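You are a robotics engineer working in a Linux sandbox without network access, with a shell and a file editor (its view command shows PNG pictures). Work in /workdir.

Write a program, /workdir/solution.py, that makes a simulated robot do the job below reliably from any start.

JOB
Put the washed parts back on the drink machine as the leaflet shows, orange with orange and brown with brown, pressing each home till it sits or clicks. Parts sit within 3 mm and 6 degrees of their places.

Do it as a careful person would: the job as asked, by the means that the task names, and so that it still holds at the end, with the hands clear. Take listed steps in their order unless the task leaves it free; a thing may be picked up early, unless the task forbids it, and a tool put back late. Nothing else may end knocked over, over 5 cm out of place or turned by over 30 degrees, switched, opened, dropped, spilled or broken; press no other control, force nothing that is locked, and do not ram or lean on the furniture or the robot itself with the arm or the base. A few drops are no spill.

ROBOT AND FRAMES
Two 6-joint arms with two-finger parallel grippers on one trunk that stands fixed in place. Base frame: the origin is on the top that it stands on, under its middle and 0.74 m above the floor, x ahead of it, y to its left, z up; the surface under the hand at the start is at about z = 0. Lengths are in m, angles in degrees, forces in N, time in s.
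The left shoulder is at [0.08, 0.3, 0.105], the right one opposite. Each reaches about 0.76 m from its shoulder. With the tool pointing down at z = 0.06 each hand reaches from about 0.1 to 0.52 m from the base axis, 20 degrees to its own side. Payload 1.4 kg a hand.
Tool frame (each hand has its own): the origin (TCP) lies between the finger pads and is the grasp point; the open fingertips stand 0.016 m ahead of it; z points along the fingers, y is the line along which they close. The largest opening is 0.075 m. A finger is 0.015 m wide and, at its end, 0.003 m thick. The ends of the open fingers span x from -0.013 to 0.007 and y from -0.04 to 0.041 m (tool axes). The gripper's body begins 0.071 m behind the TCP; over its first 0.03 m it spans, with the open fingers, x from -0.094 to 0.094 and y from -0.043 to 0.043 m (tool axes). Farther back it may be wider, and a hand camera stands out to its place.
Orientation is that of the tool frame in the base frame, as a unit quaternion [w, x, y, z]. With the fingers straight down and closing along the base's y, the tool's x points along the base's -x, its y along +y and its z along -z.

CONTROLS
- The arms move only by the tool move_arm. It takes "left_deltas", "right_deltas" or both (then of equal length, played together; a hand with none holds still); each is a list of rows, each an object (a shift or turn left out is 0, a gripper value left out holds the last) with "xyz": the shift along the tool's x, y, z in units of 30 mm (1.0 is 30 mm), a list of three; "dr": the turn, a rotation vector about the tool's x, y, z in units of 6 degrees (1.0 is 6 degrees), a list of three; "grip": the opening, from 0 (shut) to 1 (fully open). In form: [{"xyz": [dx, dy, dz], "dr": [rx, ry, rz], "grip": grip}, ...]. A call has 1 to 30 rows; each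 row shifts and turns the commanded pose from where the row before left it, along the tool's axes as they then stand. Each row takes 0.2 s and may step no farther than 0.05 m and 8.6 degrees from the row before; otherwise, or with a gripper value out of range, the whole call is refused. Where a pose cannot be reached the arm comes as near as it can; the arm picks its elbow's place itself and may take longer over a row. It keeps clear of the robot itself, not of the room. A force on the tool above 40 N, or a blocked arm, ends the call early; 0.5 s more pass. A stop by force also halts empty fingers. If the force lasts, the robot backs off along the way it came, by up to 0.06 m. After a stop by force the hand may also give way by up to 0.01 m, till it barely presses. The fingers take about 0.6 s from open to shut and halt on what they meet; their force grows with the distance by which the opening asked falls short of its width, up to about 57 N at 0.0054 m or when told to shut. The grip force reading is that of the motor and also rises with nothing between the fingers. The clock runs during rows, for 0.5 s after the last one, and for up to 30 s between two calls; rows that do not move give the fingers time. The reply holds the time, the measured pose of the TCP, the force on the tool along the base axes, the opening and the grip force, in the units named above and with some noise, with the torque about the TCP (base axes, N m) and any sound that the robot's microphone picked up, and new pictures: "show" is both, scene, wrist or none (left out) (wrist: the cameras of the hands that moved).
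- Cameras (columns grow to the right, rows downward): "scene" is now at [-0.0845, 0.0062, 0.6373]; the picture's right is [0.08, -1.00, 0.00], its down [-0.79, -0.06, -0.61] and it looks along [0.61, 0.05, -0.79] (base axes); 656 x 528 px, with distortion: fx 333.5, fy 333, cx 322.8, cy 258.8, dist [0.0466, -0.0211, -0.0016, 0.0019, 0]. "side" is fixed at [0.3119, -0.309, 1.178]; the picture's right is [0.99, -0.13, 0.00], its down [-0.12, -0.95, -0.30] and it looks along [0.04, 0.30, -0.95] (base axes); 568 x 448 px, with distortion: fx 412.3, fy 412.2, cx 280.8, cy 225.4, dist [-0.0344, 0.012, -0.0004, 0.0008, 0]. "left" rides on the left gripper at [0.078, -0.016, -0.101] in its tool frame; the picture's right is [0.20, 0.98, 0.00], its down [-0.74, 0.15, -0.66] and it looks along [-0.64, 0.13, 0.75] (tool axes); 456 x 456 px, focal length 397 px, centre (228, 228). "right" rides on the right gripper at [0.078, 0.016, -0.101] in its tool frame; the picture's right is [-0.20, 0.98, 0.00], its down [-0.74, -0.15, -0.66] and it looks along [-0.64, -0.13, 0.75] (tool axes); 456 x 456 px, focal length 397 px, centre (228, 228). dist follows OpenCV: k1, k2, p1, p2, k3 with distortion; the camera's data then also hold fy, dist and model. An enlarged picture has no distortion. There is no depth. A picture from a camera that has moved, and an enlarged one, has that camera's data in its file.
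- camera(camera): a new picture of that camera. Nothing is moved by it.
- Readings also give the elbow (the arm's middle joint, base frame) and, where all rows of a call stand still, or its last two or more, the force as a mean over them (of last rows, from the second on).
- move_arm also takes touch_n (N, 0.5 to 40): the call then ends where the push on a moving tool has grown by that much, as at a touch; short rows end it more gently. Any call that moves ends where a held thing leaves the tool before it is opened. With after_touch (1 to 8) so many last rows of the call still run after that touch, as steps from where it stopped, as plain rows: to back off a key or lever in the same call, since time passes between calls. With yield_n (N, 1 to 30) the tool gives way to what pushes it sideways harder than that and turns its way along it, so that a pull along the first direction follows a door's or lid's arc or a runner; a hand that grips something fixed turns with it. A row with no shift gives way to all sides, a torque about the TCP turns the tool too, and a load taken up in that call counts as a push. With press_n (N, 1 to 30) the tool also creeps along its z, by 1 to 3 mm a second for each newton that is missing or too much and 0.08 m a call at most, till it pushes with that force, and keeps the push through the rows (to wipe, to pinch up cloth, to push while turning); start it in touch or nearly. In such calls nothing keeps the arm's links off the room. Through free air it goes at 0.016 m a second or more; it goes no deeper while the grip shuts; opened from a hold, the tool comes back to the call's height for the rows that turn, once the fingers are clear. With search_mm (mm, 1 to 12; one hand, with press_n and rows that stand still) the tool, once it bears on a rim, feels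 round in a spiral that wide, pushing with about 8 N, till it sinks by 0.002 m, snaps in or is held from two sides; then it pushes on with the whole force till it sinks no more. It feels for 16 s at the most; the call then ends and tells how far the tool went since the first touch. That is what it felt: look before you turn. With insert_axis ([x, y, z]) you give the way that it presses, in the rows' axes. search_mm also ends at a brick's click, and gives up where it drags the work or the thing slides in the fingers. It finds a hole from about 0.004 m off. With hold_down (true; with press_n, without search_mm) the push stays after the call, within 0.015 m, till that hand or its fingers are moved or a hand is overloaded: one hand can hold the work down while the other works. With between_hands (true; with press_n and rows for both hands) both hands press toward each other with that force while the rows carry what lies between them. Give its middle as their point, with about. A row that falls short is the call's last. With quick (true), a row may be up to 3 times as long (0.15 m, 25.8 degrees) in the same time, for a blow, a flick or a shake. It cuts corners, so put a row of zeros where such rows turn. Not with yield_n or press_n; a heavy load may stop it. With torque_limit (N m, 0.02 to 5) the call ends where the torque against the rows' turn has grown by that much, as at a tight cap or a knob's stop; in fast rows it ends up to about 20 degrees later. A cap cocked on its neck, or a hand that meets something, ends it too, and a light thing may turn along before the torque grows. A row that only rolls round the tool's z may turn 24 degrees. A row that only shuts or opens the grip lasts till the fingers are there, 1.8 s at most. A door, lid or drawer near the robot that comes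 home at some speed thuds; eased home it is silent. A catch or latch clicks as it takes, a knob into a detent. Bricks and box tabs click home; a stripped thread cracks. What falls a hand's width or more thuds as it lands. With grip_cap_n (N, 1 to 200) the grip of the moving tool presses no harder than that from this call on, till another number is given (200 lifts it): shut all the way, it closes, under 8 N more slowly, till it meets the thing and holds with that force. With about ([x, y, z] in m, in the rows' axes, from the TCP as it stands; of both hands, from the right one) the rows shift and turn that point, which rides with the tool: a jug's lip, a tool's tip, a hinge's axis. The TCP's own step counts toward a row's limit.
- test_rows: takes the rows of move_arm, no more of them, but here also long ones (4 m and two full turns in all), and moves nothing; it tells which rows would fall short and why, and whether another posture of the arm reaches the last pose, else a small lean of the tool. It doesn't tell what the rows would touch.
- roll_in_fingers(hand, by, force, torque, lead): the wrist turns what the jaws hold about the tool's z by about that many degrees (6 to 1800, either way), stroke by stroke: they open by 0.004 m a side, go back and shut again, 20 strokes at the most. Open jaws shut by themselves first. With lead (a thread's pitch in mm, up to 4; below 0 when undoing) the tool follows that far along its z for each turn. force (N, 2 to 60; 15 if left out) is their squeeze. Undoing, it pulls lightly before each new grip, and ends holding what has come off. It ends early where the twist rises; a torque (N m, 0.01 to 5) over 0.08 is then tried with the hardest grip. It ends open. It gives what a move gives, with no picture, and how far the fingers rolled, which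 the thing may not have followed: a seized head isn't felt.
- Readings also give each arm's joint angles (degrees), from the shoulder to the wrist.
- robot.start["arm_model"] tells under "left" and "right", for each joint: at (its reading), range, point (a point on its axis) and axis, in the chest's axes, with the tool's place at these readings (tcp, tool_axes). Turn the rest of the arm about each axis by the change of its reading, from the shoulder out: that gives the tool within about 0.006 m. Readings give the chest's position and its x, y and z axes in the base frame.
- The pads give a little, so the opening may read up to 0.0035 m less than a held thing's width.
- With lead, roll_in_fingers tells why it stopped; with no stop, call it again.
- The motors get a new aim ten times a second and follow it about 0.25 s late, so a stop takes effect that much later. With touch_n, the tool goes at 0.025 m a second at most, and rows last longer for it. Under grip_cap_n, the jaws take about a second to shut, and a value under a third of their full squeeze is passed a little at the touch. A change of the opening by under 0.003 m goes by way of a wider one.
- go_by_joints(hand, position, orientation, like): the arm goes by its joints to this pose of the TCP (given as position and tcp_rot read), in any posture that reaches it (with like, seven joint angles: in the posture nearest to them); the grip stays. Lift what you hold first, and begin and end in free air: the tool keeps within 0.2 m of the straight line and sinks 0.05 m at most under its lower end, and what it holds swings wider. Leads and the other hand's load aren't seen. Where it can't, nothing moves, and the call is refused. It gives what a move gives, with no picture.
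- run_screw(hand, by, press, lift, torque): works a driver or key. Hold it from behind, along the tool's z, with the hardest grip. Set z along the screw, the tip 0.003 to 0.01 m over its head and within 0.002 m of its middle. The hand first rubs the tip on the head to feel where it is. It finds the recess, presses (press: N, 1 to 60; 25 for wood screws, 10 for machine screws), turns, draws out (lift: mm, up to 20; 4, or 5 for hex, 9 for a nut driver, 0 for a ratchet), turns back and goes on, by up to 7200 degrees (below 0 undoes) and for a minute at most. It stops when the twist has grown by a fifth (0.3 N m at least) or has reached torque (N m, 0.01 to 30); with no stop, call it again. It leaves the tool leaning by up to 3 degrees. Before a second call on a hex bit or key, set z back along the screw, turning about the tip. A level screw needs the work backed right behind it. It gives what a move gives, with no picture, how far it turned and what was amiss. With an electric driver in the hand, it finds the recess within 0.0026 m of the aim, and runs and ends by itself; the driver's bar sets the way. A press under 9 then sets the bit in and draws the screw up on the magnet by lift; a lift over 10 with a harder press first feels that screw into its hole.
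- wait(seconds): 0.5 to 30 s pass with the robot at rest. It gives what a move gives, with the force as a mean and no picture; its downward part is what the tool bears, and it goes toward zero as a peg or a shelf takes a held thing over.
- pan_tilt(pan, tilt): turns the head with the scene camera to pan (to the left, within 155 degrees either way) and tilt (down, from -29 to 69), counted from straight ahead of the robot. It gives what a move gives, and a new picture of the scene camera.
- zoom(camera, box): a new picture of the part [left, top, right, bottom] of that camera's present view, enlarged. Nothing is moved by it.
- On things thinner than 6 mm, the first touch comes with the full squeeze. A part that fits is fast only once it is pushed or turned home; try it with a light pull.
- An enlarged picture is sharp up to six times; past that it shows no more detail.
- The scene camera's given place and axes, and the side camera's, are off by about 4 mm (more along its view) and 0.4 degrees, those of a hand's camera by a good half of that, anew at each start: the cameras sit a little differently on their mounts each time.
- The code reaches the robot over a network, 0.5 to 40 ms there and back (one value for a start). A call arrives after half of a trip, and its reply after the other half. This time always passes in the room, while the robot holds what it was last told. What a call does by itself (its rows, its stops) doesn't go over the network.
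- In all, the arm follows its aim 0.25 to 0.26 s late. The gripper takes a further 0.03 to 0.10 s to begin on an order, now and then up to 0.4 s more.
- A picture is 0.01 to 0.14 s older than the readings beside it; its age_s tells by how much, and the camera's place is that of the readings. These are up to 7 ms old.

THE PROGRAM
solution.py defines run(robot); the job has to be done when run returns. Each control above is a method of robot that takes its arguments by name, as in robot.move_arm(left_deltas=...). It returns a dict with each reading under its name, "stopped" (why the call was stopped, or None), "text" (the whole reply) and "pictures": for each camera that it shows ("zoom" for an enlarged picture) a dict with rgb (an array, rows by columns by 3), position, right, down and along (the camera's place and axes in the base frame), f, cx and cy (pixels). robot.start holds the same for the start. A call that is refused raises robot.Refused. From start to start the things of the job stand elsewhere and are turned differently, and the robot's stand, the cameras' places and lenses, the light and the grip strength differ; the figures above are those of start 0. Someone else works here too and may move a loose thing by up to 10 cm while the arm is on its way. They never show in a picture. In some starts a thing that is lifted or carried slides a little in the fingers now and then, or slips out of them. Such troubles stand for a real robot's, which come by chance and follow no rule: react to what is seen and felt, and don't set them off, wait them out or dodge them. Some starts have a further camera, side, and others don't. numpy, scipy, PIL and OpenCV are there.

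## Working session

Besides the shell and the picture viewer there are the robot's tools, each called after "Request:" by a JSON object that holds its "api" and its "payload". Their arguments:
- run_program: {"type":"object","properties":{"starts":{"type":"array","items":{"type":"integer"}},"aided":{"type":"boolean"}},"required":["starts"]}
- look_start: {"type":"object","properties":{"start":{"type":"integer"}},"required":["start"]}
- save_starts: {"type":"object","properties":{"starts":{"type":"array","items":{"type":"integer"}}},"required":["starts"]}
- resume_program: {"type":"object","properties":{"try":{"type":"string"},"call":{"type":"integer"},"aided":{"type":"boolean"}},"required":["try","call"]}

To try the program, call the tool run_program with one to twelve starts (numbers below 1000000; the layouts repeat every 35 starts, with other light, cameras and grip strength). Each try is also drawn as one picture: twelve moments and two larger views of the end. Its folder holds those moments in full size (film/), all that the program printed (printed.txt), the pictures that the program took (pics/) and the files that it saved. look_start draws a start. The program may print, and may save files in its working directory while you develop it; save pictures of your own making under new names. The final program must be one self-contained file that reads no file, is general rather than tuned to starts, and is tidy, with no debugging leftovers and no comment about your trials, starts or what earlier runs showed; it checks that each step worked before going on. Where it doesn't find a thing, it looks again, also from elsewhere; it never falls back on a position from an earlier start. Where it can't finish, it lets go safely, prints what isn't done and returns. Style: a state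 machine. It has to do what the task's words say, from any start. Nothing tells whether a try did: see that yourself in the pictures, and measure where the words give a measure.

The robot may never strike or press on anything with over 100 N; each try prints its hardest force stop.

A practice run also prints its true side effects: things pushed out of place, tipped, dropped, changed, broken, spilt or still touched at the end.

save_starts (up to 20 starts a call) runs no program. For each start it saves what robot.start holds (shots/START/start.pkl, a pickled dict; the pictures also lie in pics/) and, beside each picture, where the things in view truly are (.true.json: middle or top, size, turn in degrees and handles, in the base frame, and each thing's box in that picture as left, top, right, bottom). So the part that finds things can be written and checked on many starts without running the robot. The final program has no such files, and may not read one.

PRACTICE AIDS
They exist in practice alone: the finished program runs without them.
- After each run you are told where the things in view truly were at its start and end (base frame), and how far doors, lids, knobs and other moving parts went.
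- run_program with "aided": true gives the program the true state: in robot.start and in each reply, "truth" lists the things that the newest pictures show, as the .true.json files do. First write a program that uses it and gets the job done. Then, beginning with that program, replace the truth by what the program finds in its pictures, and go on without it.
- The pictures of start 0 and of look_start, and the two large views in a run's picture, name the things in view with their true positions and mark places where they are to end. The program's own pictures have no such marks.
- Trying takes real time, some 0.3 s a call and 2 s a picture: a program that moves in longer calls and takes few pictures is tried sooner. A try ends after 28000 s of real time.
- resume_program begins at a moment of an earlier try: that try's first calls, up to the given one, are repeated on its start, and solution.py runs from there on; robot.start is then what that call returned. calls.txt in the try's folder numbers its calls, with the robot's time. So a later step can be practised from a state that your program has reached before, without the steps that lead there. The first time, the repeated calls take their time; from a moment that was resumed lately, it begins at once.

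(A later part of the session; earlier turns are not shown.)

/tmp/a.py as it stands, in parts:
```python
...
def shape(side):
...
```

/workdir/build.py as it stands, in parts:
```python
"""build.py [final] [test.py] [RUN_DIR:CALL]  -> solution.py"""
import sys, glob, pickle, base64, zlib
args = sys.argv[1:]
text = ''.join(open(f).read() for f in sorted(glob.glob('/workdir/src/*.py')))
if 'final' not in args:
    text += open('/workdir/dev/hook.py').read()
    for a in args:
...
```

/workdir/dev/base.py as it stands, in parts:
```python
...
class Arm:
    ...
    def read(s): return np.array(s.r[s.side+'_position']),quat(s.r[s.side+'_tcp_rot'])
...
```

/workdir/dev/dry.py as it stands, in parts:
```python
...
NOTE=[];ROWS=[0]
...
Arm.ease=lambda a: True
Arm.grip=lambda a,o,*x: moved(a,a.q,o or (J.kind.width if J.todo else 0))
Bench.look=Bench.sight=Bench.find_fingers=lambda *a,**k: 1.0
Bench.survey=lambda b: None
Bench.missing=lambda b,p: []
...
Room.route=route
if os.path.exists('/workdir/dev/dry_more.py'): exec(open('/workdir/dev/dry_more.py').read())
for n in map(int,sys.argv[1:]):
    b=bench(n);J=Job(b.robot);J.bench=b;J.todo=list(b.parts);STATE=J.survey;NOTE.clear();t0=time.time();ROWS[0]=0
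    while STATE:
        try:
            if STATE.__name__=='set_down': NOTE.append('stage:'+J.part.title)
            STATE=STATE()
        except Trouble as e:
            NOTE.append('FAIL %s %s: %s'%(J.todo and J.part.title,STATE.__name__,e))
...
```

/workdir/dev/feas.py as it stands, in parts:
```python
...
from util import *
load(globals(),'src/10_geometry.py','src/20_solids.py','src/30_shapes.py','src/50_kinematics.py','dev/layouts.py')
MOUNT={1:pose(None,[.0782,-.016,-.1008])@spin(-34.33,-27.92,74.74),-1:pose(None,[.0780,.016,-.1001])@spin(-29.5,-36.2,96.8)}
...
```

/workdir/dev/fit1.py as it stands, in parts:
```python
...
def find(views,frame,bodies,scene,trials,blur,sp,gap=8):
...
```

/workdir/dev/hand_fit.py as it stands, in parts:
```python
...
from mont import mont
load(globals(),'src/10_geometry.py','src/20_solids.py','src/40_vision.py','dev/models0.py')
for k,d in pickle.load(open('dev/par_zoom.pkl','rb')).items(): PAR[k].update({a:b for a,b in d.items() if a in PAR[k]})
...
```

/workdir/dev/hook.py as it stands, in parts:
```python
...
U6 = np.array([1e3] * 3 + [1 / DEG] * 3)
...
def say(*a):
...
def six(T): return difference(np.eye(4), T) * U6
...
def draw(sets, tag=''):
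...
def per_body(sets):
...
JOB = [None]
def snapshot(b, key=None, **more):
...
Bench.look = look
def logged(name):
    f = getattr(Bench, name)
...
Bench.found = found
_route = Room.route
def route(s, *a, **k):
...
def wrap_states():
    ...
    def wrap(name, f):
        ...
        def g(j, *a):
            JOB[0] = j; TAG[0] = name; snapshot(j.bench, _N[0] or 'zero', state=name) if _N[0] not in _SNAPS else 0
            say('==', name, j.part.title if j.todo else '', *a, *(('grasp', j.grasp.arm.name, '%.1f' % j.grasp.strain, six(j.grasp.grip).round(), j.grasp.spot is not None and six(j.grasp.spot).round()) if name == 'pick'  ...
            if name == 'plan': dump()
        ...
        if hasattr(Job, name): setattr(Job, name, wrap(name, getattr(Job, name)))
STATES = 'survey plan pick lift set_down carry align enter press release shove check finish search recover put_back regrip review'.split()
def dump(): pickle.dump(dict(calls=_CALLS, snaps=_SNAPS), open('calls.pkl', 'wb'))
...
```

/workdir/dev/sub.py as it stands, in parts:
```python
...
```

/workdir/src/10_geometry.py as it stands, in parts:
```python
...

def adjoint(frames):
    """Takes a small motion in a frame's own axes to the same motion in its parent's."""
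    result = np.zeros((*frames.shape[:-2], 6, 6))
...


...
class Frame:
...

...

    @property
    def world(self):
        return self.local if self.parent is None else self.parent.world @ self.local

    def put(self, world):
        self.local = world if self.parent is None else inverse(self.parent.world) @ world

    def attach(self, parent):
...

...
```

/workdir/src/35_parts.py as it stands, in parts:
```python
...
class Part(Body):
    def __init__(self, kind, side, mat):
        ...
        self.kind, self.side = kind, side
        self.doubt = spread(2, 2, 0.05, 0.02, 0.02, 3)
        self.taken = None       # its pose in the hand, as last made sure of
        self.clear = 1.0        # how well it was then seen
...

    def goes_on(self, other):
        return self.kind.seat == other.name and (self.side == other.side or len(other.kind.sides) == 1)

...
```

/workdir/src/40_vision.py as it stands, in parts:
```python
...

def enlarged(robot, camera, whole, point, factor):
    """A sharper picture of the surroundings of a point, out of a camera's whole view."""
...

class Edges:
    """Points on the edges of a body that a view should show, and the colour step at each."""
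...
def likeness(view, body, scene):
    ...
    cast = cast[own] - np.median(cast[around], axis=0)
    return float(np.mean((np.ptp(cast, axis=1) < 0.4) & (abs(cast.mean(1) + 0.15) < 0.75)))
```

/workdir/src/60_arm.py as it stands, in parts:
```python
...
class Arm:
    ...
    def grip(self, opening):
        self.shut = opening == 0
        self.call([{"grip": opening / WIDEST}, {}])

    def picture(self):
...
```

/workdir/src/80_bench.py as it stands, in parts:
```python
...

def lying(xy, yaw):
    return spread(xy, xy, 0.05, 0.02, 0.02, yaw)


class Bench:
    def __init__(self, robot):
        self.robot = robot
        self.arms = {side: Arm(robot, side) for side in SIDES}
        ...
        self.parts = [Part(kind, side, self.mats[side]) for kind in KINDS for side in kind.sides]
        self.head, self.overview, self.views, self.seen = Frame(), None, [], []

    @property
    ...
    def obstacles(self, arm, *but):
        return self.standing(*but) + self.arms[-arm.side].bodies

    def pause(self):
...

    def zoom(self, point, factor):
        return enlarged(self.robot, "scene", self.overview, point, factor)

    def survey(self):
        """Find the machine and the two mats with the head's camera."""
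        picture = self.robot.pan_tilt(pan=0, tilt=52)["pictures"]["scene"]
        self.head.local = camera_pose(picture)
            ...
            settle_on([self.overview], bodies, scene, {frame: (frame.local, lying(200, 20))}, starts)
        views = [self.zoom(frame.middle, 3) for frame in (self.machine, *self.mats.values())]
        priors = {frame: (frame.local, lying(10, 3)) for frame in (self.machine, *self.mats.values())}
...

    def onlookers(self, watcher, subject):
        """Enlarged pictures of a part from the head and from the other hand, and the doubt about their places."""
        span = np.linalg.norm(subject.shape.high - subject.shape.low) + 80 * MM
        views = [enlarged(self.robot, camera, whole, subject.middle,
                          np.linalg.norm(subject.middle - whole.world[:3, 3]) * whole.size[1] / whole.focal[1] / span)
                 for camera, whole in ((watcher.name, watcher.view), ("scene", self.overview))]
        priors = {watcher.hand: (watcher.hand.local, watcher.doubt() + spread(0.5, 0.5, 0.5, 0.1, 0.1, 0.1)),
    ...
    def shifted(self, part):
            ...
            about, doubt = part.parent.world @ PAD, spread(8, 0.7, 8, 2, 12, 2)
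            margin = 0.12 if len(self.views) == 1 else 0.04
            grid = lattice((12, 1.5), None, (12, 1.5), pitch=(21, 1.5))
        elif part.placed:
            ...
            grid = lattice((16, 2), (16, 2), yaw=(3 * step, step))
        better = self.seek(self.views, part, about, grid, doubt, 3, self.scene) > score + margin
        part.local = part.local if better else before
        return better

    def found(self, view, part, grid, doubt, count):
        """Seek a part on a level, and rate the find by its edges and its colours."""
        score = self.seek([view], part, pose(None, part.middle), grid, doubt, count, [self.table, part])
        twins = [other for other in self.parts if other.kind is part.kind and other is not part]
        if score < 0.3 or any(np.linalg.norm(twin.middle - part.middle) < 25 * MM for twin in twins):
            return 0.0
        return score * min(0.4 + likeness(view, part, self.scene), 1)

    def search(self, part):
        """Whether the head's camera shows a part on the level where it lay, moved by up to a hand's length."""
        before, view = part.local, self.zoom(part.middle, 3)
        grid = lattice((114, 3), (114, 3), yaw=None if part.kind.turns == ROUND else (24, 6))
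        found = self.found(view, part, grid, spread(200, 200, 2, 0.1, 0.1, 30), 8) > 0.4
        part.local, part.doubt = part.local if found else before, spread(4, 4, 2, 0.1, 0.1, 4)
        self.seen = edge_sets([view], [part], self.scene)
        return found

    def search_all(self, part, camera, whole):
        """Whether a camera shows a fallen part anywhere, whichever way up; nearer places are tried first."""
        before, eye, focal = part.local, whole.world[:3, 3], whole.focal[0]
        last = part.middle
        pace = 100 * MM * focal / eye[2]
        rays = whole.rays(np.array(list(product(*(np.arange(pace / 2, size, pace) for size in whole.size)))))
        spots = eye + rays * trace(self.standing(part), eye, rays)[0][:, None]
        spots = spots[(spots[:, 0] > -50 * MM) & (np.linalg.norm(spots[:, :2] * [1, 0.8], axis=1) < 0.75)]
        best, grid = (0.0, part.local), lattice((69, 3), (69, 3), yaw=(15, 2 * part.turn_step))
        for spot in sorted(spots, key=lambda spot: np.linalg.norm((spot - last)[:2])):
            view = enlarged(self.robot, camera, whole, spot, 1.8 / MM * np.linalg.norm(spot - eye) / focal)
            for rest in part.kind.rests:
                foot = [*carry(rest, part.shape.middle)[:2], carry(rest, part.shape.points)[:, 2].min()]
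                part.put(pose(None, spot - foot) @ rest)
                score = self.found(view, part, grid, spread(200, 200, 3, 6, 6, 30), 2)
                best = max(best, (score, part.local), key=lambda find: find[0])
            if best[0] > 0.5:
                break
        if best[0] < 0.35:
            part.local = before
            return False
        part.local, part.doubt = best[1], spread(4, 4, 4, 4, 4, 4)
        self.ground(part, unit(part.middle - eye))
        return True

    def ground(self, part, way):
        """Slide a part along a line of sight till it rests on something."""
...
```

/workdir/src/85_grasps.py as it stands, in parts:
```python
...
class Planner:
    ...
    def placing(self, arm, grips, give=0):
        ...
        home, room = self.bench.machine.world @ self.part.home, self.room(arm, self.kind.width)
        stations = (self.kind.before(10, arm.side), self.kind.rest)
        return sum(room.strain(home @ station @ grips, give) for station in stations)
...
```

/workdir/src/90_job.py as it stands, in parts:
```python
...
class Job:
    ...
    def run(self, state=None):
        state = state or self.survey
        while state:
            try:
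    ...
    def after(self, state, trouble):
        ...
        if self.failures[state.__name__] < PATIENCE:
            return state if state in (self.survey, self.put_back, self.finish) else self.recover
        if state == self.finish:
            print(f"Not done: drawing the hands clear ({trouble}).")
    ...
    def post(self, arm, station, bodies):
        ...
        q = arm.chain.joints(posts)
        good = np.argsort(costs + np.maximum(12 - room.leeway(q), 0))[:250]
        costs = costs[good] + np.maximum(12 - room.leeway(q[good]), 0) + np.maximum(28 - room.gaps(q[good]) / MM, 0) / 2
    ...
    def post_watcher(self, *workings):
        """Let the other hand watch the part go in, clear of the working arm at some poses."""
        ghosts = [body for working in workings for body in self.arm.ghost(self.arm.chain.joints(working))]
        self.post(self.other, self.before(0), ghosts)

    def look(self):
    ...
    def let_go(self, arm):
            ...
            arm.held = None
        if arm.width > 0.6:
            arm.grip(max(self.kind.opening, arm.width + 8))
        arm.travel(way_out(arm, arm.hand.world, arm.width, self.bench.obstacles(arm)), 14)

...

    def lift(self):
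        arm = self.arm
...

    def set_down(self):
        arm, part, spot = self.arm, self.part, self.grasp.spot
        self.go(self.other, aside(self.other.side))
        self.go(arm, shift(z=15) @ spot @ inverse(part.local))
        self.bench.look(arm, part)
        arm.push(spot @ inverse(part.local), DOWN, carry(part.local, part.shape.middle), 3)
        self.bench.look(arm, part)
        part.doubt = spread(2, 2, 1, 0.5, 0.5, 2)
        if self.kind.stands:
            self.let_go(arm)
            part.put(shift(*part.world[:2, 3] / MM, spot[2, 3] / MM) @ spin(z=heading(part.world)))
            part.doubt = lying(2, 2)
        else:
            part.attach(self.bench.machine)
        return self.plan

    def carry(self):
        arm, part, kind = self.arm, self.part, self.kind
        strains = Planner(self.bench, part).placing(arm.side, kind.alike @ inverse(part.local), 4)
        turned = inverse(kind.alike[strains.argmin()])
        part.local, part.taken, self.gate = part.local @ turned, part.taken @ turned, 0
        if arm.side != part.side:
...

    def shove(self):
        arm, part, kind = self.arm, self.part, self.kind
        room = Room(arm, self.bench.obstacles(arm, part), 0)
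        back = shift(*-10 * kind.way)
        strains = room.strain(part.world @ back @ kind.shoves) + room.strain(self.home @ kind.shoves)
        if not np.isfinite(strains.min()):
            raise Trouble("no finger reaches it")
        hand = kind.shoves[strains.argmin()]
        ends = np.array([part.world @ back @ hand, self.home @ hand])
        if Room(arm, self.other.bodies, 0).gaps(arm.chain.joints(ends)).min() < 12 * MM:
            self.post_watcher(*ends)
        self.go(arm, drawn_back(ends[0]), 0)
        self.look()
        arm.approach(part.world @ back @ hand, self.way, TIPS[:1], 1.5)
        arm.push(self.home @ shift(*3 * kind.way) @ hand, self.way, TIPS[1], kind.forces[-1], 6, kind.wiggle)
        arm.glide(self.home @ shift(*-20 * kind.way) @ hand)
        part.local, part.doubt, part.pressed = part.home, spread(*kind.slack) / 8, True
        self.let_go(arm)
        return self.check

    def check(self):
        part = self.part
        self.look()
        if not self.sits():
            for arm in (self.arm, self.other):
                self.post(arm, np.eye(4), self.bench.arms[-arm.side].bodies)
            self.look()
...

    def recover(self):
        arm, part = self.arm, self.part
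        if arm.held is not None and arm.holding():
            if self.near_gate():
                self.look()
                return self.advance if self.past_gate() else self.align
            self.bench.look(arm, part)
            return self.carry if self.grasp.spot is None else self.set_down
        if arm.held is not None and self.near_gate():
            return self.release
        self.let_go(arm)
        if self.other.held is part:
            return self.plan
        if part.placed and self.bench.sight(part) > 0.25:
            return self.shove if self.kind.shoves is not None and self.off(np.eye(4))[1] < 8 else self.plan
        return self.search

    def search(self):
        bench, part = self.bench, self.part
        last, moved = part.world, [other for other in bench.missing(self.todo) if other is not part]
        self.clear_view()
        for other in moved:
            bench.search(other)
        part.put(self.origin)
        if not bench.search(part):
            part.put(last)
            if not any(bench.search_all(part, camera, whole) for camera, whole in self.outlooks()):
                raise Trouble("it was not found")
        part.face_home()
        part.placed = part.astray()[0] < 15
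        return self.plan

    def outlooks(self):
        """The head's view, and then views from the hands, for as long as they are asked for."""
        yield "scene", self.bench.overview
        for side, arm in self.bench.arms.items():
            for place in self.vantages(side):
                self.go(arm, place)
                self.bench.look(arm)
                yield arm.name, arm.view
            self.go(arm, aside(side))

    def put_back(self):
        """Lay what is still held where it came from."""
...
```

```bash
cd /workdir; cat > /tmp/e1.py <<'EOF'
exec(open('/workdir/dev/sub.py').read())
J='src/90_job.py'
sub(J,
("        state = state or self.survey\n", "        state = state or self.rise\n"),
("""            return state if state in (self.survey, self.put_back, self.finish) else self.recover
""","""            again = (self.rise, self.survey, self.calibrate, self.release, self.put_back, self.finish)
            return state if state in again else self.recover
"""),
("""    @property
    def home(self):
""","""    @property
    def planner(self):
        return Planner(self.bench, self.part, sum(self.failures.values()))

    @property
    def home(self):
"""),
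("""        ghosts = [body for working in workings for body in self.arm.ghost(self.arm.chain.joints(working))]
        self.post(self.other, self.before(0), ghosts)
""","""        arm, opening = self.arm, self.kind.opening(self.kind.width)
        ghosts = [body for working in workings for body in arm.ghost(arm.chain.joints(working), opening)]
        loads = [Body("load", arm.held.shape, working @ arm.held.local) for working in workings if arm.held]
        self.post(self.other, self.before(0), ghosts + loads)
"""),
("""        if arm.width > 0.6:
            arm.grip(max(self.kind.opening, arm.width + 8))
""","""        if arm.shut and arm.width > 0.6:
            arm.grip(self.kind.opening(arm.width))
"""),
)
between(J,"    def survey(self):","    def lift(self):",'''    def rise(self):
        for side, arm in self.bench.arms.items():
            up = shift(-40, 0, 60) @ arm.hand.world @ spin(y=-12)
            first = arm.line(up) if arm.hand.world[2, 3] < 160 * MM else [arm.q]
            arm.travel(np.vstack([first, arm.chain.joints(aside(side))]), 40)
        return self.survey

    def survey(self):
        tries = self.failures["survey"]
        self.bench.survey((0, 10, -10)[tries % 3], 52 + 6 * (tries // 3))
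        for part in self.bench.missing(self.todo):
            self.bench.search(part)
        self.bench.remember()
        return self.calibrate

    def calibrate(self):
        for side, arm in self.bench.arms.items():
            self.bench.find_fingers(arm)
            for place in self.vantages(side):
                self.go(arm, place)
                self.bench.look(arm)
        return self.plan

    def plan(self):
        self.origin, self.gate = self.part.world, 0
        self.grasp = self.planner.grasp()
        self.arm = self.grasp.arm
        return self.pick

    def pick(self):
        bench, arm, other, part, grasp = self.bench, self.arm, self.other, self.part, self.grasp
        grip, opening = grasp.turn @ grasp.grip, self.kind.opening(grasp.width)
        reach = arm.line(shift(z=50) @ part.world @ grip, part.world @ grip)
        if other.held is None and not Room(arm, other.bodies, opening).gaps(reach).min() > 25 * MM:
            self.go(other, aside(other.side))
        above = inverse(part.world) @ arm.chain.tool(way_out(arm, part.world @ grip, opening, bench.obstacles(arm))[-1])
        self.go(arm, part.world @ above, opening)
        bench.look(arm, part)
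        if bench.sight(part) < 0.25 - 0.02 * self.failures["pick"] or (not self.failures and bench.missing(self.todo)):
            raise Trouble("it is not where it was")
        arm.travel(np.vstack([arm.line(part.world @ above), arm.line(part.world @ grip, part.world @ above)]), 12)
        arm.span = grasp.width
        arm.grip(0)
        if not arm.holding():
            raise Trouble("the fingers did not close on it")
        self.origin, part.placed, part.pressed = part.world, False, False
        part.put(part.world @ grasp.turn)
        part.doubt = seen_from(grasp.turn, part.doubt) + seen_from(inverse(grasp.grip), spread(0.1, 1.5, 0.1, 0.01, 0.01, 2))
        arm.held, arm.clicked, part.taken = part, False, inverse(grasp.grip)
        if other.held is part:
            self.let_go(other)
            part.doubt = spread(2, 2, 2, 2, 2, 2)
        bench.look(arm, part)
        part.attach(arm.hand)
        part.taken = part.local
        if grasp.spot is None and self.past_gate():
            self.post_watcher(arm.hand.world)
            self.look()
            return self.advance
        return self.lift

''')
between(J,"    def set_down(self):","        turned = inverse(kind.alike",'''    def set_down(self):
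        arm, part, spot, handed = self.arm, self.part, self.grasp.spot, self.grasp.handed
        self.go(self.other, aside(self.other.side))
        self.go(arm, shift(z=15) @ spot @ inverse(part.local))
        self.bench.look(arm, part)
        arm.push(spot @ inverse(part.local), DOWN, carry(part.local, part.shape.middle), 0 if handed else 3)
        self.bench.look(arm, part)
        part.attach(self.bench.machine)
        part.doubt = spread(2, 2, 2, 1.5, 1.5, 2)
        if not handed:
            part.lay(spot)
            self.let_go(arm)
        return self.plan

    def carry(self):
        arm, part, kind = self.arm, self.part, self.kind
        strains = self.planner.placing(arm, kind.alike @ inverse(part.local), 4)
        if self.grasp.spot is not None or arm.span != kind.width or not np.isfinite(strains.min()):
            self.grasp = self.planner.regrasp(arm)
            return self.set_down
''')
between(J,"    def shove(self):","    def check(self):",'''    def shove(self):
        arm, part, kind = self.arm, self.part, self.kind
        opening, back = (kind.opening(kind.width), np.eye(4)) if kind.wiggles else (0, shift(*-10 * kind.way))
        room = Room(arm, self.bench.obstacles(arm, part), opening)
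        strains = room.strain(part.world @ back @ kind.shoves, 2) + room.strain(self.home @ kind.shoves, 2)
        if not np.isfinite(strains.min()):
            raise Trouble("no finger reaches it")
        hand = kind.shoves[strains.argmin()]
        start, goal = part.world @ back @ hand, self.home @ shift(*3 * kind.way) @ hand
        if Room(arm, self.other.bodies, opening).gaps(arm.chain.joints(np.array([start, goal]))).min() < 12 * MM:
            self.post_watcher(start, goal)
        self.go(arm, drawn_back(start), opening)
        self.look()
        arm.approach(part.world @ back @ hand, self.way, TIPS[:1], 1.5)
        arm.grip(0)
        for wiggle in (0, *kind.wiggles):
            arm.push(goal, self.way, TIPS[1], kind.forces[-1], 6, wiggle)
            if (goal - arm.hand.world)[:3, 3] @ self.way < 5.5 * MM:
                break
        arm.grip(opening)
        arm.glide(self.home @ shift(*-20 * kind.way) @ hand)
        part.local, part.doubt, part.pressed = part.home, spread(*kind.slack) / 8, True
        self.let_go(arm)
        return self.check

''')
between(J,"    def recover(self):","    def put_back(self):",'''    def recover(self):
        part = self.part
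        if self.other.held is part:
            self.arm.held = None
            self.let_go(self.arm)
            self.arm = self.other
        arm = self.arm
        if arm.held is not None and arm.holding():
            part.parent, part.local = arm.hand, part.taken
            if self.grasp.spot is None and self.near_gate():
                self.look()
                return self.advance if self.past_gate() else self.align
            self.bench.look(arm, part)
            return self.carry
        if arm.held is not None and self.near_gate():
            return self.release
        self.let_go(arm)
        if part.placed and self.bench.sight(part) > 0.25:
            return self.shove if self.kind.shoves is not None and self.off(np.eye(4))[1] < 8 else self.plan
        return self.search

    def search(self):
        bench, part, last = self.bench, self.part, self.part.middle
        moved = bench.missing(self.todo[1:])
        self.clear_view()
        part.put(self.origin)
        bench.take_stock({})
        for other in dict.fromkeys(moved + bench.missing(self.todo[1:])):
            bench.search(other) or bench.search_all(other, "scene", bench.overview, bench.changes(other))
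        doubts = self.failures["pick"] + self.failures["plan"]
        if not (doubts < 2 and bench.search(part)) and not any(bench.search_all(part, *way) for way in self.outlooks(last)):
            raise Trouble("it was not found")
        part.face_home()
        part.placed = part.astray()[0] < 15
        return self.plan

    def outlooks(self, last):
        """Cameras with the points of their views at which to seek the part, for as long as they are asked for."""
        bench = self.bench
        likely = np.array([self.part.middle, last * [1, 1, 0], carry(self.home, self.part.shape.middle)])
        yield "scene", bench.overview, [*bench.changes(self.part), *bench.overview.project(likely)]
        for side, arm in bench.arms.items():
            for place in self.vantages(side):
                self.go(arm, place)
                bench.look(arm)
                yield arm.name, arm.view, bench.oddities(self.part, arm.view)
            self.go(arm, aside(side))

''')
sub('src/35_parts.py',
("""    def goes_on(self, other):
""",'''    def lay(self, rest):
        """Take it to lie on a level as in some pose, but where it is and turned as it is about the upright."""
        rest = spin(z=heading(self.world @ inverse(rest))) @ rest
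        self.put(pose(None, (self.middle - carry(rest, self.shape.middle)) * [1, 1, 0]) @ rest)
        self.doubt = lying(2, 2) if lean(rest) < 1 else spread(3, 3, 3, 3, 3, 3)

    def goes_on(self, other):
'''),
("        self.doubt = spread(2, 2, 0.05, 0.02, 0.02, 3)\n","        self.doubt = lying(2, 3)\n"),
)
sub('src/10_geometry.py',
("def adjoint(frames):\n",'''def lying(xy, yaw):
    """The covariance of the pose of something that lies on a level."""
    return spread(xy, xy, 0.05, 0.02, 0.02, yaw)


def adjoint(frames):
'''))
sub('src/80_bench.py',("""def lying(xy, yaw):
    return spread(xy, xy, 0.05, 0.02, 0.02, yaw)


""",""))
sub('src/60_arm.py',
("""        self.shut = opening == 0
        self.call([{"grip": opening / WIDEST}, {}])
""","""        self.shut |= opening == 0
        self.call([{"grip": opening / WIDEST}, {}])
        self.shut = opening == 0
"""))
EOF
python3 /tmp/e1.py; ls runs | tr '\n' ' '; du -sh runs; df -h /workdir | tail -1
```

```text
001_start0 003_start0 004_start0 005_start0 006_start12 006_start14 006_start16 007_start0 008_start0 009_start3 010_start3 011_start3 012_start3 013_start3 014_start3 015_start3 016_start5 017_start5 018_start5 019_start5 020_start5 021_start5 022_start0 022_start5 023_start1 023_start2 023_start3 023_start4 024_start10 024_start11 024_start12 024_start5 024_start6 024_start7 024_start8 024_start9 025_start13 025_start14 025_start15 025_start16 025_start17 025_start18 025_start19 025_start6 6.8G	runs
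/dev/vda        252G  8.4G   73G  11% /
```

```bash
cd /workdir; cat > /tmp/e2.py <<'EOF'
exec(open('/workdir/dev/sub.py').read())
B='src/80_bench.py'
sub(B,
("        self.head, self.overview, self.views, self.seen = Frame(), None, [], []\n",
 "        self.head, self.overview, self.backdrops, self.views, self.seen = Frame(), None, [], [], []\n"),
("""        return self.standing(*but) + self.arms[-arm.side].bodies
""","""        other = self.arms[-arm.side]
        return self.standing(*but) + other.bodies + [part for part in self.parts if part.parent is other.hand]
"""),
("""    def zoom(self, point, factor):
        return enlarged(self.robot, "scene", self.overview, point, factor)

    def survey(self):
""","""    def zoom(self, point):
        return enlarged(self.robot, "scene", self.overview, point, 400)

    def survey(self, pan, tilt):
"""),
("pan_tilt(pan=0, tilt=52)","pan_tilt(pan=pan, tilt=tilt)"),
("""        span = np.linalg.norm(subject.shape.high - subject.shape.low) + 80 * MM
        views = [enlarged(self.robot, camera, whole, subject.middle,
                          np.linalg.norm(subject.middle - whole.world[:3, 3]) * whole.size[1] / whole.focal[1] / span)
""","""        views = [enlarged(self.robot, camera, whole, subject.middle, subject.size + 80)
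"""),
("""            margin = 0.12 if len(self.views) == 1 else 0.04
""","""            margin = 0.12 if len(self.views) == 1 else 0.04
"""),
("""        better = self.seek(self.views, part, about, grid, doubt, 3, self.scene) > score + margin
""","""        chance = (sum(len(edges) for edges in self.seen if edges.body is part) + 20) ** -0.5
        better = self.seek(self.views, part, about, grid, doubt, 3, self.scene) > score + max(margin, chance)
"""),
)
between(B,"        views = [self.zoom(frame.middle, 3)","    def onlookers(",'''        self.take_stock({self.machine: (self.machine.local, lying(10, 3)),
                         self.head: (self.head.local, spread(4, 4, 6, 0.4, 0.4, 0.4))})
        if min(self.sight(frame) for frame in (self.machine, *self.mats.values())) < 0.25:
            raise Trouble("the machine or a mat was not found")

    def take_stock(self, priors):
        """Look closely at the machine and at the mats, which lie loose."""
        views = [self.zoom(frame.middle) for frame in (self.machine, *self.mats.values())]
        priors.update({mat: (mat.local, lying(10, 3)) for mat in self.mats.values()})
        for reaches in ((12, 8, 5), (5, 4, 3)):
            self.seen = edge_sets(views, self.things, self.scene, 10)
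            refine(self.seen, priors, reaches)

    def remember(self):
        """Keep the head's first picture, and one with the parts painted out."""
        view = self.overview
        bare = cv2.inpaint(view.rgb.astype(np.uint8), covered(view, self.parts, 5), 3, cv2.INPAINT_TELEA)
        self.backdrops = [shades(view.rgb), shades(bare)]

''')
between(B,"    def found(self","    def ground(",'''    def found(self, view, part, grid, doubt, count):
        """Seek a part on a level, and rate the find by its edges and its colours."""
        score = self.seek([view], part, pose(None, part.middle), grid, doubt, count, [self.table, part])
        twins = [other for other in self.parts if other.kind is part.kind and other is not part]
        if score < 0.25 or any(np.linalg.norm(twin.middle - part.middle) < 25 * MM for twin in twins):
            return 0.0
        return score * min(0.4 + likeness(view, part, self.scene), 1)

    def search(self, part):
        """Whether the head's camera shows a part as it lay, but moved by up to a hand's length."""
        before, view, finds = part.local, self.zoom(part.middle), []
        for reach, count in ((6, 1), (114, 8)):
            grid = lattice((reach, 3), (reach, 3), yaw=None if part.kind.turns == ROUND else (24, 6))
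            finds.append((self.found(view, part, grid, lying(200, 30), count), part.local))
            part.local = before
        return self.adopt(part, view, *max(finds, key=lambda find: find[0]), 0.4)

    def search_all(self, part, camera, whole, pixels):
        """Whether a camera shows a fallen part near one of some points of its view, whichever way up."""
        before, eye, finds = part.local, whole.world[:3, 3], []
        reach = 20 + part.size / 4
        grid = lattice((reach, 3), (reach, 3), yaw=(15, 2 * part.turn_step))
        for ray in whole.rays(np.array(pixels).reshape(-1, 2)):
            spot = eye + ray * trace(self.standing(part), eye, ray[None])[0]
            view = enlarged(self.robot, camera, whole, spot, part.size + 140)
            for rest in part.rests():
                part.put(pose(None, spot + (ray / ray[2] - [0, 0, 1]) * carry(rest, part.shape.middle)[2]) @ rest)
                rating = self.found(view, part, grid, spread(200, 200, 3, 6, 6, 30), 2)
                weight = (rating - 0.2) * len(Edges(view, part, self.scene)) ** 0.3 if rating else -1
                finds.append((weight, rating, part.local, view))
            part.local = before
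            if max(find[1] for find in finds) > 0.55:
                break
        _, rating, local, view = max(finds, key=lambda find: find[0], default=(0, 0, before, whole))
        return self.adopt(part, view, rating, local, 0.35)

    def adopt(self, part, view, rating, local, enough):
        """Put a part where it was found, if that find is good enough."""
        if rating > enough:
            part.local = local
            self.ground(part, unit(part.middle - view.world[:3, 3]))
            part.doubt = spread(4, 4, 2, 0.3, 0.3, 4) if lean(part.world) < 0.5 else spread(4, 4, 4, 4, 4, 4)
        return rating > enough

    def changes(self, part):
        """The points at which the head's view differs most from what it was at first, other parts apart."""
        view = View(self.robot.camera(camera="scene")["pictures"]["scene"], self.head)
        change = np.min([abs(shades(view.rgb) - backdrop).max(2) for backdrop in self.backdrops], 0)
        known = covered(view, [body for body in self.scene if body.berth or (body in self.parts and body is not part)], 3)
        return self.blots(part, view, np.clip(change - 0.08, 0, 0.3) * (1 - 0.75 * known), 5)

    def oddities(self, part, view):
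        """The points at which a view differs most from what it should show."""
        expected = painted(view, [body for body in self.scene if body is not part])[..., :3]
        known = expected[..., 0] >= 0
        cast = shades(view.rgb) - shades(np.maximum(expected, 0))
        cast -= np.median(cast[known], axis=0)
        return self.blots(part, view, np.clip(np.maximum(np.ptp(cast, axis=2), abs(cast.mean(2)) / 2) - 0.25, 0, 0.3) * known, 3)

    def blots(self, part, view, marks, count):
        """The middles of the densest few blots of about a part's size, out of those on the table within reach."""
        eye = view.world[:3, 3]
        size = part.size * MM * view.focal[0] / eye[2]
        density = cv2.GaussianBlur(marks.astype(np.float32), (0, 0), size / 7)
        rows, columns = np.nonzero((density == maximum_filter(density, int(size / 2))) & (density > 0.005))
        pixels = np.c_[columns, rows][np.argsort(-density[rows, columns])]
        rays = view.rays(pixels)
        spots = eye + rays * trace(self.standing(part), eye, rays)[0][:, None]
        return pixels[(spots[:, 0] > -50 * MM) & (np.linalg.norm(spots[:, :2] * [1, 0.8], axis=1) < 0.75)][:count]

''')
V='src/40_vision.py'
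between(V,"def enlarged(","class Edges:",'''def enlarged(robot, camera, whole, point, span):
    """A sharper picture of so many mm round a point, out of a camera's whole view."""
    factor = np.linalg.norm(point - whole.world[:3, 3]) * whole.size[1] / whole.focal[1] / (span * MM)
    half = whole.size / np.clip(factor, 1.01, 6) / 2
    middle = np.clip(whole.project(point), half, whole.size - half)
    reply = robot.zoom(camera=camera, box=[float(v) for v in (*middle - half, *middle + half)])
    return View(reply["pictures"]["zoom"], whole.parent)


''')
sub(V,
("""    return float(np.mean((np.ptp(cast, axis=1) < 0.4) & (abs(cast.mean(1) + 0.15) < 0.75)))
""",'''    shiny = (colour[own] == STEEL).all(1)
    return float(np.mean((np.ptp(cast, axis=1) < 0.4) & (shiny | (abs(cast.mean(1) + 0.15) < 0.75))))


def painted(view, bodies):
    """A coarse picture of some bodies: their colours, and where they are."""
    columns, rows = np.meshgrid(*(np.arange(1, size, 3) for size in view.size))
    depth, _, colour = trace(bodies, view.world[:3, 3], view.rays(np.c_[columns.ravel(), rows.ravel()]))
    picture = np.c_[colour, depth < FAR].reshape(*rows.shape, 4).astype(np.float32)
    return cv2.resize(picture, tuple(map(int, view.size)), interpolation=cv2.INTER_NEAREST)


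def covered(view, bodies, border):
    return maximum_filter(painted(view, bodies)[..., 3], 2 * border + 1).astype(np.uint8)


def shades(rgb):
    return np.log(cv2.GaussianBlur(rgb.astype(np.float32), (0, 0), 1) + 15)
'''))
EOF
python3 /tmp/e2.py; grep -n "self.seen" src/80_bench.py src/90_job.py | head -30; tail -c 300 src/40_vision.py | cat -A | tail -5; head -3 src/50_kinematics.py | cat -A; cat dev/t.sh; cat dev/stat.py
```

```text
src/80_bench.py:16:        self.head, self.overview, self.backdrops, self.views, self.seen = Frame(), None, [], [], []
src/80_bench.py:69:            self.seen = edge_sets(views, self.things, self.scene, 10)
src/80_bench.py:70:            refine(self.seen, priors, reaches)
src/80_bench.py:130:        score = agreement([edges for edges in self.seen if edges.body in marks])
src/80_bench.py:138:        self.views, self.seen = views, edge_sets(views, self.things, self.scene, 4.5 + len(views) / 2)
src/80_bench.py:139:        return refine(self.seen, priors, (7, 5, 3, 3))
src/80_bench.py:169:        chance = (sum(len(edges) for edges in self.seen if edges.body is part) + 20) ** -0.5
src/80_bench.py:254:        for edges in self.seen:
src/80_bench.py:260:        return agreement([edges for edges in self.seen if edges.body is part])
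src/80_bench.py:267:            self.seen = edge_sets([view], arm.fingers, arm.fingers)
src/80_bench.py:268:            refine(self.seen, priors, reaches)
src/80_bench.py:269:        return agreement(self.seen)
    return maximum_filter(painted(view, bodies)[..., 3], 2 * border + 1).astype(np.uint8)$
$
$
def shades(rgb):$
    return np.log(cv2.GaussianBlur(rgb.astype(np.float32), (0, 0), 1) + 15)$
# --------------------------------------------------------------------------$
# Kinematics of an arm, and the room that it takes$
# --------------------------------------------------------------------------$
t() { ./lg $1 | awk -F'[][ ]' -v a=$2 -v b=$3 '$2>=a && $2<=b' | grep -vE "route|'orientation'" | sed -e 's/^\[\([0-9]*\) [0-9]*s\]/\1/' -e 's/ hand \[[^]]*\]//' -e 's/subj \([0-9.]*\) \[[^]]*\] AT/s\1/' -e 's/ [0-9.]*s TRUE off/ T/' -e 's/ look//' -e 's/ yaw \([-0-9]*\)\.0 tilt / \1,/' -e "s/Trouble//" -e "s/'//g" | cut -c1-${4:-150}; }
"""per part: time, aligns, enters, wiggles, troubles, sounds"""
import sys,re,glob
for run in sys.argv[1:]:
  for d in sorted(glob.glob('/workdir/runs/%s*/log.txt'%run)):
    out=[];cur=None;t=0
    for l in open(d):
        m=re.search(r' t ([0-9.]+) F',l)
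        if m: t=float(m[1])
        m=re.match(r'\[(\d+) \d+s\] == (\w+) ((?:left |right )?\w*)',l)
        if m and m[3]:
            if not cur or cur['p']!=m[3]: cur=dict(p=m[3],t0=t,s='',n=m[1]);out.append(cur)
            cur['s']+={'survey':'','plan':'','pick':'P','set_down':'D','carry':'c','align':'a','enter':'e','press':'p','release':'r','shove':'S','check':'','search':'?','recover':'','put_back':'B','lift':''}.get(m[2],m[2][0].upper())
        if not cur: continue
        cur['t']=t
        if re.search(r'\. [lr] 24 ',l) and cur['s'][-1:]=='e': cur['s']+='~'
        m=re.search(r'heard: ([a-z, ]+)',l)
        if m: cur['s']+=''.join({'snap':'*','pop':'<pop>','thud':'<thud>'}.get(x.split()[0],'<%s>'%x) for x in m[1].split(', '))
        if ' shifted ' in l: cur['s']+='^'
        if 'TROUBLE' in l: cur['s']+='[%s]'%('DROP' if 'left the tool' in l or 'slipped' in l else 'force' if 'force' in l or 'block' in l else 'x')
    print(d.split('/')[-2],'%ds'%t,' | '.join('%s@%s %s'%(c['p'].replace('left ','L').replace('right ','R')[:4],c['n'],re.sub(r'(.{46}).{3,}(.{14})$',r'\1..\2',c['s'].replace('Pcaep','='))) for c in out))
```

```bash
cd /workdir; cat > /tmp/e3.py <<'EOF'
exec(open('/workdir/dev/sub.py').read())
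sub('build.py',("text = ''.join(open(f).read() for f","text = '\\n\\n'.join(open(f).read().strip('\\n') + '\\n' for f"))
sub('dev/dry.py',
("Arm.grip=lambda a,o,*x: moved(a,a.q,o or (J.kind.width if J.todo else 0))",
 "def grip(a,o):\n    a.shut=o==0;moved(a,a.q,o or (J.grasp.width if STATE.__name__=='pick' else J.kind.width*bool(J.kind.wiggles)))\nArm.grip=grip"),
("Bench.survey=lambda b: None","Bench.survey=Bench.remember=lambda b,*a: None"),
("STATE=J.survey","STATE=J.rise"),
("NOTE.append('stage:'+J.part.title)","NOTE.append(('hand:' if J.grasp.handed else 'stage:')+J.part.title)"),
("            STATE=STATE()\n","            t1=time.time();name=STATE.__name__;STATE=STATE()\n            if name=='plan' and (time.time()-t1>6 or J.grasp.strain>14): NOTE.append('plan %s %.0fs s%.0f'%(J.part.title,time.time()-t1,J.grasp.strain))\n"),
)
between('dev/hook.py',"def logged(name):","_route = Room.route",'''def truth_of(p):
    ts = [t for n, ts in _TRUTH[-1:] for t in ts if t['name'].endswith(p.name) and 'centre' in t and (p.name != 'canister' or 'lid' not in t['name'])]
    return [t for t in ts if len(ts) == 1 or all(np.linalg.norm(o.middle - t['centre']) > .02 for o in JOB[0].bench.parts if o.kind is p.kind and o is not p)]
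def logged(name):
    f = getattr(Bench, name)
    def g(b, part, *a, **k):
        t = _time.time(); s0 = part.local; w0 = part.world; k0 = b.sight(part); n0 = _N[0] + 1
        name != 'shifted' and snapshot(b, (name, n0), subject=b.parts.index(part), pixels=a[2:])
        r = f(b, part, *a, **k)
        if r or name != 'shifted': say('  ' + name, part.title, r, '%.2f' % k0, (difference(w0, part.world) * U6).round(1), 'NOW', (part.middle / MM).round(), 'up', part.world[2, :3].round(2), '%.1fs' % (_time.time() - t), true_error(b, part), *([np.round(a[2]).tolist()] if a[2:] else []))
        return r
    setattr(Bench, name, g)
for _name in ('search', 'search_all', 'shifted'): logged(_name)
_adopt = Bench.adopt
def adopt(b, part, view, rating, local, enough):
    keep = part.local; part.local = local; say('    best %.2f like %.2f' % (rating, likeness(view, part, b.scene)), (part.middle / MM).round(), 'up', part.world[2, :3].round(2))
    _PICS[0] and view.rgb is not None and draw(edge_sets([view], [part], b.scene), 's'); part.local = keep
    return _adopt(b, part, view, rating, local, enough)
Bench.adopt = adopt
_stock = Bench.take_stock
def take_stock(b, priors):
    first = bool(priors); m0 = [m.local for m in b.mats.values()]; _stock(b, priors)
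    say('  stock', [(difference(a, m.local) * U6).round(1)[[0, 1, 5]] for a, m in zip(m0, b.mats.values())], ['%.2f' % b.sight(f) for f in (b.machine, *b.mats.values())], per_body(b.seen))
    if not first and _TRUTH and JOB[0]:
        p = JOB[0].part; n = _N[0] + 1; b.robot.camera(camera='scene'); ts = truth_of(p)
        for t in ts[:1]: enlarged(b.robot, 'scene', b.overview, np.array(t['centre']), p.size + 140)
        snapshot(b, ('case', n), subject=b.parts.index(p), truth=ts); say('  CASE', n, p.title, [(t['centre'], t.get('yaw'), t.get('tilt')) for t in ts])
Bench.take_stock = take_stock
_call = Arm.call; _DROPPED = set(); _RNG = np.random.default_rng(); _WHEN = {}
def call(a, rows):
    p = a.held
    if 'DROPS' in globals() and p is not None and p.parent is a.hand and p not in _DROPPED:
        when = _WHEN.setdefault(p, _RNG.choice(['lift', 'carry', 'no'], p=[.35 * DROPS, .65 * DROPS, 1 - DROPS]))
        if when == TAG[0] and len(rows) > (4, 9)[when == 'carry']:
            _DROPPED.add(p); k = int(_RNG.integers(1, len(rows) - 3)); rows = [dict(r) for r in rows[:k + 3]]; rows[k]['grip'] = min((a.width + 16) / 75, 1)
            a.note(a.robot.move_arm(**{a.name + '_deltas': rows})); a.note(a.robot.move_arm(**{a.name + '_deltas': [{}, {}]})); a.shut = False; a.span = -9
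            say('INJECT', when, k, (p.middle / MM).round()); a.command = a.chain.tool(a.read); raise Trouble('it slipped out of the fingers')
    return _call(a, rows)
Arm.call = call
''')
sub('dev/hook.py',("STATES = 'survey plan","STATES = 'rise survey calibrate plan"),
("six(j.grasp.grip).round(), j.grasp.spot is not None and six(j.grasp.spot).round())","six(j.grasp.grip).round(), j.grasp.width, j.grasp.spot is not None and six(j.grasp.spot).round(), j.grasp.handed)"))
sub('dev/stat.py',("{'survey':'',","{'survey':'','rise':'','calibrate':'',"),("        if ' shifted ' in l:","        if 'INJECT' in l: cur['s']+='!'\n        if ' shifted ' in l:"))
EOF
python3 /tmp/e3.py; python3 build.py; (python3 dev/dry.py 13 0 10 > /tmp/d1.txt 2>&1 &); python3 dev/dry.py 14 1 7 > /tmp/d2.txt 2>&1; sleep 20; cat /tmp/d1.txt /tmp/d2.txt
```

```text
2468 lines
    pan carry right [[-18.0, -14.0, 110.0, 75.0, 86.0, -25.0], [-2.0, -6.0, 103.0, 93.0, 60.0, -109.0]] [13.26 -4.88] [{}, {}] other [494. 134.  65.]
13 80s travel 427s ['FAIL pan carry: the pose is out of reach', 'stage:grille', 'grille:set_down:5s', 'stage:left chute', 'stage:left lid', 'plan panel 10s s11', 'hand:panel']
0 54s travel 392s ['pan:carry:2s', 'stage:grille', 'grille:set_down:6s', 'grille:carry:2s']
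14 59s travel 410s ['stage:grille', 'grille:set_down:3s', 'stage:right chute', 'panel:carry:3s']
1 57s travel 398s ['pan:carry:5s', 'stage:grille', 'grille:set_down:4s', 'grille:carry:2s', 'panel:carry:2s']
7 57s travel 397s ['pan:carry:3s', 'stage:grille', 'grille:set_down:5s', 'grille:carry:3s', 'panel:carry:2s']
```

```bash
cd /workdir; sleep 30; cat /tmp/d1.txt; cat dev/dry_more.py
```

```text
    pan carry right [[-18.0, -14.0, 110.0, 75.0, 86.0, -25.0], [-2.0, -6.0, 103.0, 93.0, 60.0, -109.0]] [13.26 -4.88] [{}, {}] other [494. 134.  65.]
13 80s travel 427s ['FAIL pan carry: the pose is out of reach', 'stage:grille', 'grille:set_down:5s', 'stage:left chute', 'stage:left lid', 'plan panel 10s s11', 'hand:panel']
0 54s travel 392s ['pan:carry:2s', 'stage:grille', 'grille:set_down:6s', 'grille:carry:2s']
    right lid carry right [[-12.0, -29.0, 147.0, 18.0, 82.0, -8.0], [51.0, 30.0, 31.0, 87.0, 123.0, 41.0]] [12.61 -1.24] [{}, {'canister': 15}] other [279. 180. 310.]
10 68s travel 410s ['pan:carry:3s', 'stage:grille', 'grille:set_down:3s', 'grille:carry:2s', 'plan right chute 6s s8', 'stage:right chute', 'FAIL right lid carry: the pose is out of reach', 'panel:pick:2s']
_r2=Room.route
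def route2(s,g):
    try: return _r2(s,g)
    except Trouble:
        ends=np.array([s.arm.q,g]);who=[]
        for q in ends:
            d={}
            for x in s.bodies:
                r=Room(s.arm,[x],s.arm.width,s.arm.held);L=s.arm.chain.links(q);d[x.name]=min(d.get(x.name,99),round(float(clearance(np.concatenate([place_beads(L[-1],r.hand)]+[place_beads(L[i],LINK_BEADS[i]) for i in(2,3)]),[x]))/MM))
            d['own']=round(float(Room(s.arm,[],s.arm.width,s.arm.held).gaps(q))/MM);who.append({k:v for k,v in d.items() if v<25})
        print('   ',J.part.title,STATE.__name__,s.arm.name,(ends/DEG).round().tolist(),s.leeway(ends),who,'other',six(J.bench.arms[-s.arm.side].hand.world).round()[:3]);raise
Room.route=route2
```

```bash
cd /workdir; cat > /tmp/e4.py <<'EOF'
exec(open('/workdir/dev/sub.py').read())
sub('src/85_grasps.py',("self.kind.before(10, arm.side)","self.kind.before(15, arm.side)"))
between('src/90_job.py',"        good = np.argsort(costs","        self.bench.look(arm)\n",'''        costs += 15 / np.maximum(room.leeway(q), 0.1) + np.maximum(12 - room.leeway(q), 0) / 2
        good = np.argsort(costs)[:500]
        gaps = room.gaps(q[good]) / MM
        self.go(arm, posts[good[np.nanargmin(costs[good] + 15 / np.maximum(gaps, 0.1) + np.maximum(28 - gaps, 0) / 2)]], 0)
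''')
s=open('/workdir/dev/dry_more.py').read()
s+='''
_post=Job.post
def post(j,arm,st,bodies):
    _post(j,arm,st,bodies);r=Room(arm,j.bench.standing()+bodies,0);l,g=r.leeway(arm.q),r.gaps(arm.q)/MM
    if l<5 or g<12: NOTE.append('post %s l%.0f g%.0f'%(j.part.title,l,g))
Job.post=post
'''
open('/workdir/dev/dry_more.py','w').write(s)
EOF
python3 /tmp/e4.py; (python3 dev/dry.py 13 2 3 4 5 6 8 9 > /tmp/d1.txt 2>&1 &); python3 dev/dry.py 10 11 12 15 16 17 18 19 > /tmp/d2.txt 2>&1; sleep 20; cat /tmp/d1.txt /tmp/d2.txt
```

```text
Traceback (most recent call last):
  File "/workdir/dev/dry.py", line 29, in <module>
    b=bench(n);J=Job(b.robot);J.bench=b;J.todo=list(b.parts);STATE=J.rise;NOTE.clear();t0=time.time();ROWS[0]=0
  File "<string>", line 11, in bench
  File "<string>", line 1467, in __init__
  File "<string>", line 1151, in __init__
TypeError: post() missing 1 required positional argument: 'bodies'
Traceback (most recent call last):
  File "/workdir/dev/dry.py", line 29, in <module>
    b=bench(n);J=Job(b.robot);J.bench=b;J.todo=list(b.parts);STATE=J.rise;NOTE.clear();t0=time.time();ROWS[0]=0
  File "<string>", line 11, in bench
  File "<string>", line 1467, in __init__
  File "<string>", line 1151, in __init__
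TypeError: post() missing 1 required positional argument: 'bodies'
```

```bash
cd /workdir; sed -i 's/^def post(j,arm/def post2(j,arm/; s/^Job.post=post$/Job.post=post2/' dev/dry_more.py; (python3 dev/dry.py 13 2 3 4 5 6 8 > /tmp/d1.txt 2>&1 &); python3 dev/dry.py 10 11 12 15 16 17 18 > /tmp/d2.txt 2>&1; sleep 20; cat /tmp/d1.txt /tmp/d2.txt
```

```text
    pan carry right [[-18.0, -14.0, 110.0, 75.0, 86.0, -25.0], [-14.0, -21.0, 114.0, 94.0, 59.0, -104.0]] [13.26 -6.5 ] [{}, {}] other [494. 134.  65.]
13 84s travel 430s ['FAIL pan carry: the pose is out of reach', 'stage:grille', 'grille:set_down:5s', 'grille:carry:2s', 'stage:left chute', 'stage:left lid', 'plan panel 8s s11', 'hand:panel']
2 60s travel 411s ['pan:carry:2s', 'stage:grille', 'grille:set_down:3s', 'grille:carry:2s', 'stage:right chute']
3 63s travel 411s ['pan:carry:3s', 'stage:grille', 'grille:set_down:3s', 'grille:carry:2s', 'stage:right chute']
4 53s travel 393s ['pan:carry:3s', 'stage:grille', 'grille:set_down:5s', 'grille:carry:2s']
5 48s travel 393s ['stage:grille']
6 62s travel 413s ['pan:carry:3s', 'stage:grille', 'grille:set_down:4s', 'grille:carry:3s', 'stage:right chute', 'panel:carry:2s']
8 87s travel 440s ['stage:grille', 'grille:set_down:3s', 'grille:carry:4s', 'plan right chute 7s s7', 'stage:right chute', 'stage:right lid', 'right lid:set_down:2s']
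10 77s travel 443s ['pan:carry:4s', 'stage:grille', 'grille:set_down:3s', 'grille:carry:3s', 'plan right chute 6s s8', 'stage:right chute', 'stage:right lid']
11 61s travel 413s ['pan:carry:3s', 'stage:grille', 'grille:set_down:4s', 'grille:carry:3s', 'stage:right chute']
12 63s travel 412s ['pan:carry:2s', 'stage:grille', 'grille:set_down:4s', 'grille:carry:3s', 'stage:right chute']
15 58s travel 417s ['stage:grille', 'grille:set_down:2s', 'stage:right chute']
16 66s travel 414s ['pan:carry:3s', 'stage:grille', 'grille:set_down:5s', 'grille:carry:3s', 'stage:right chute', 'panel:carry:2s']
17 64s travel 418s ['pan:carry:4s', 'stage:grille', 'grille:set_down:4s', 'grille:carry:2s', 'stage:right chute', 'panel:carry:3s']
18 73s travel 419s ['pan:carry:3s', 'stage:grille', 'grille:set_down:4s', 'grille:carry:3s', 'stage:right chute']
```

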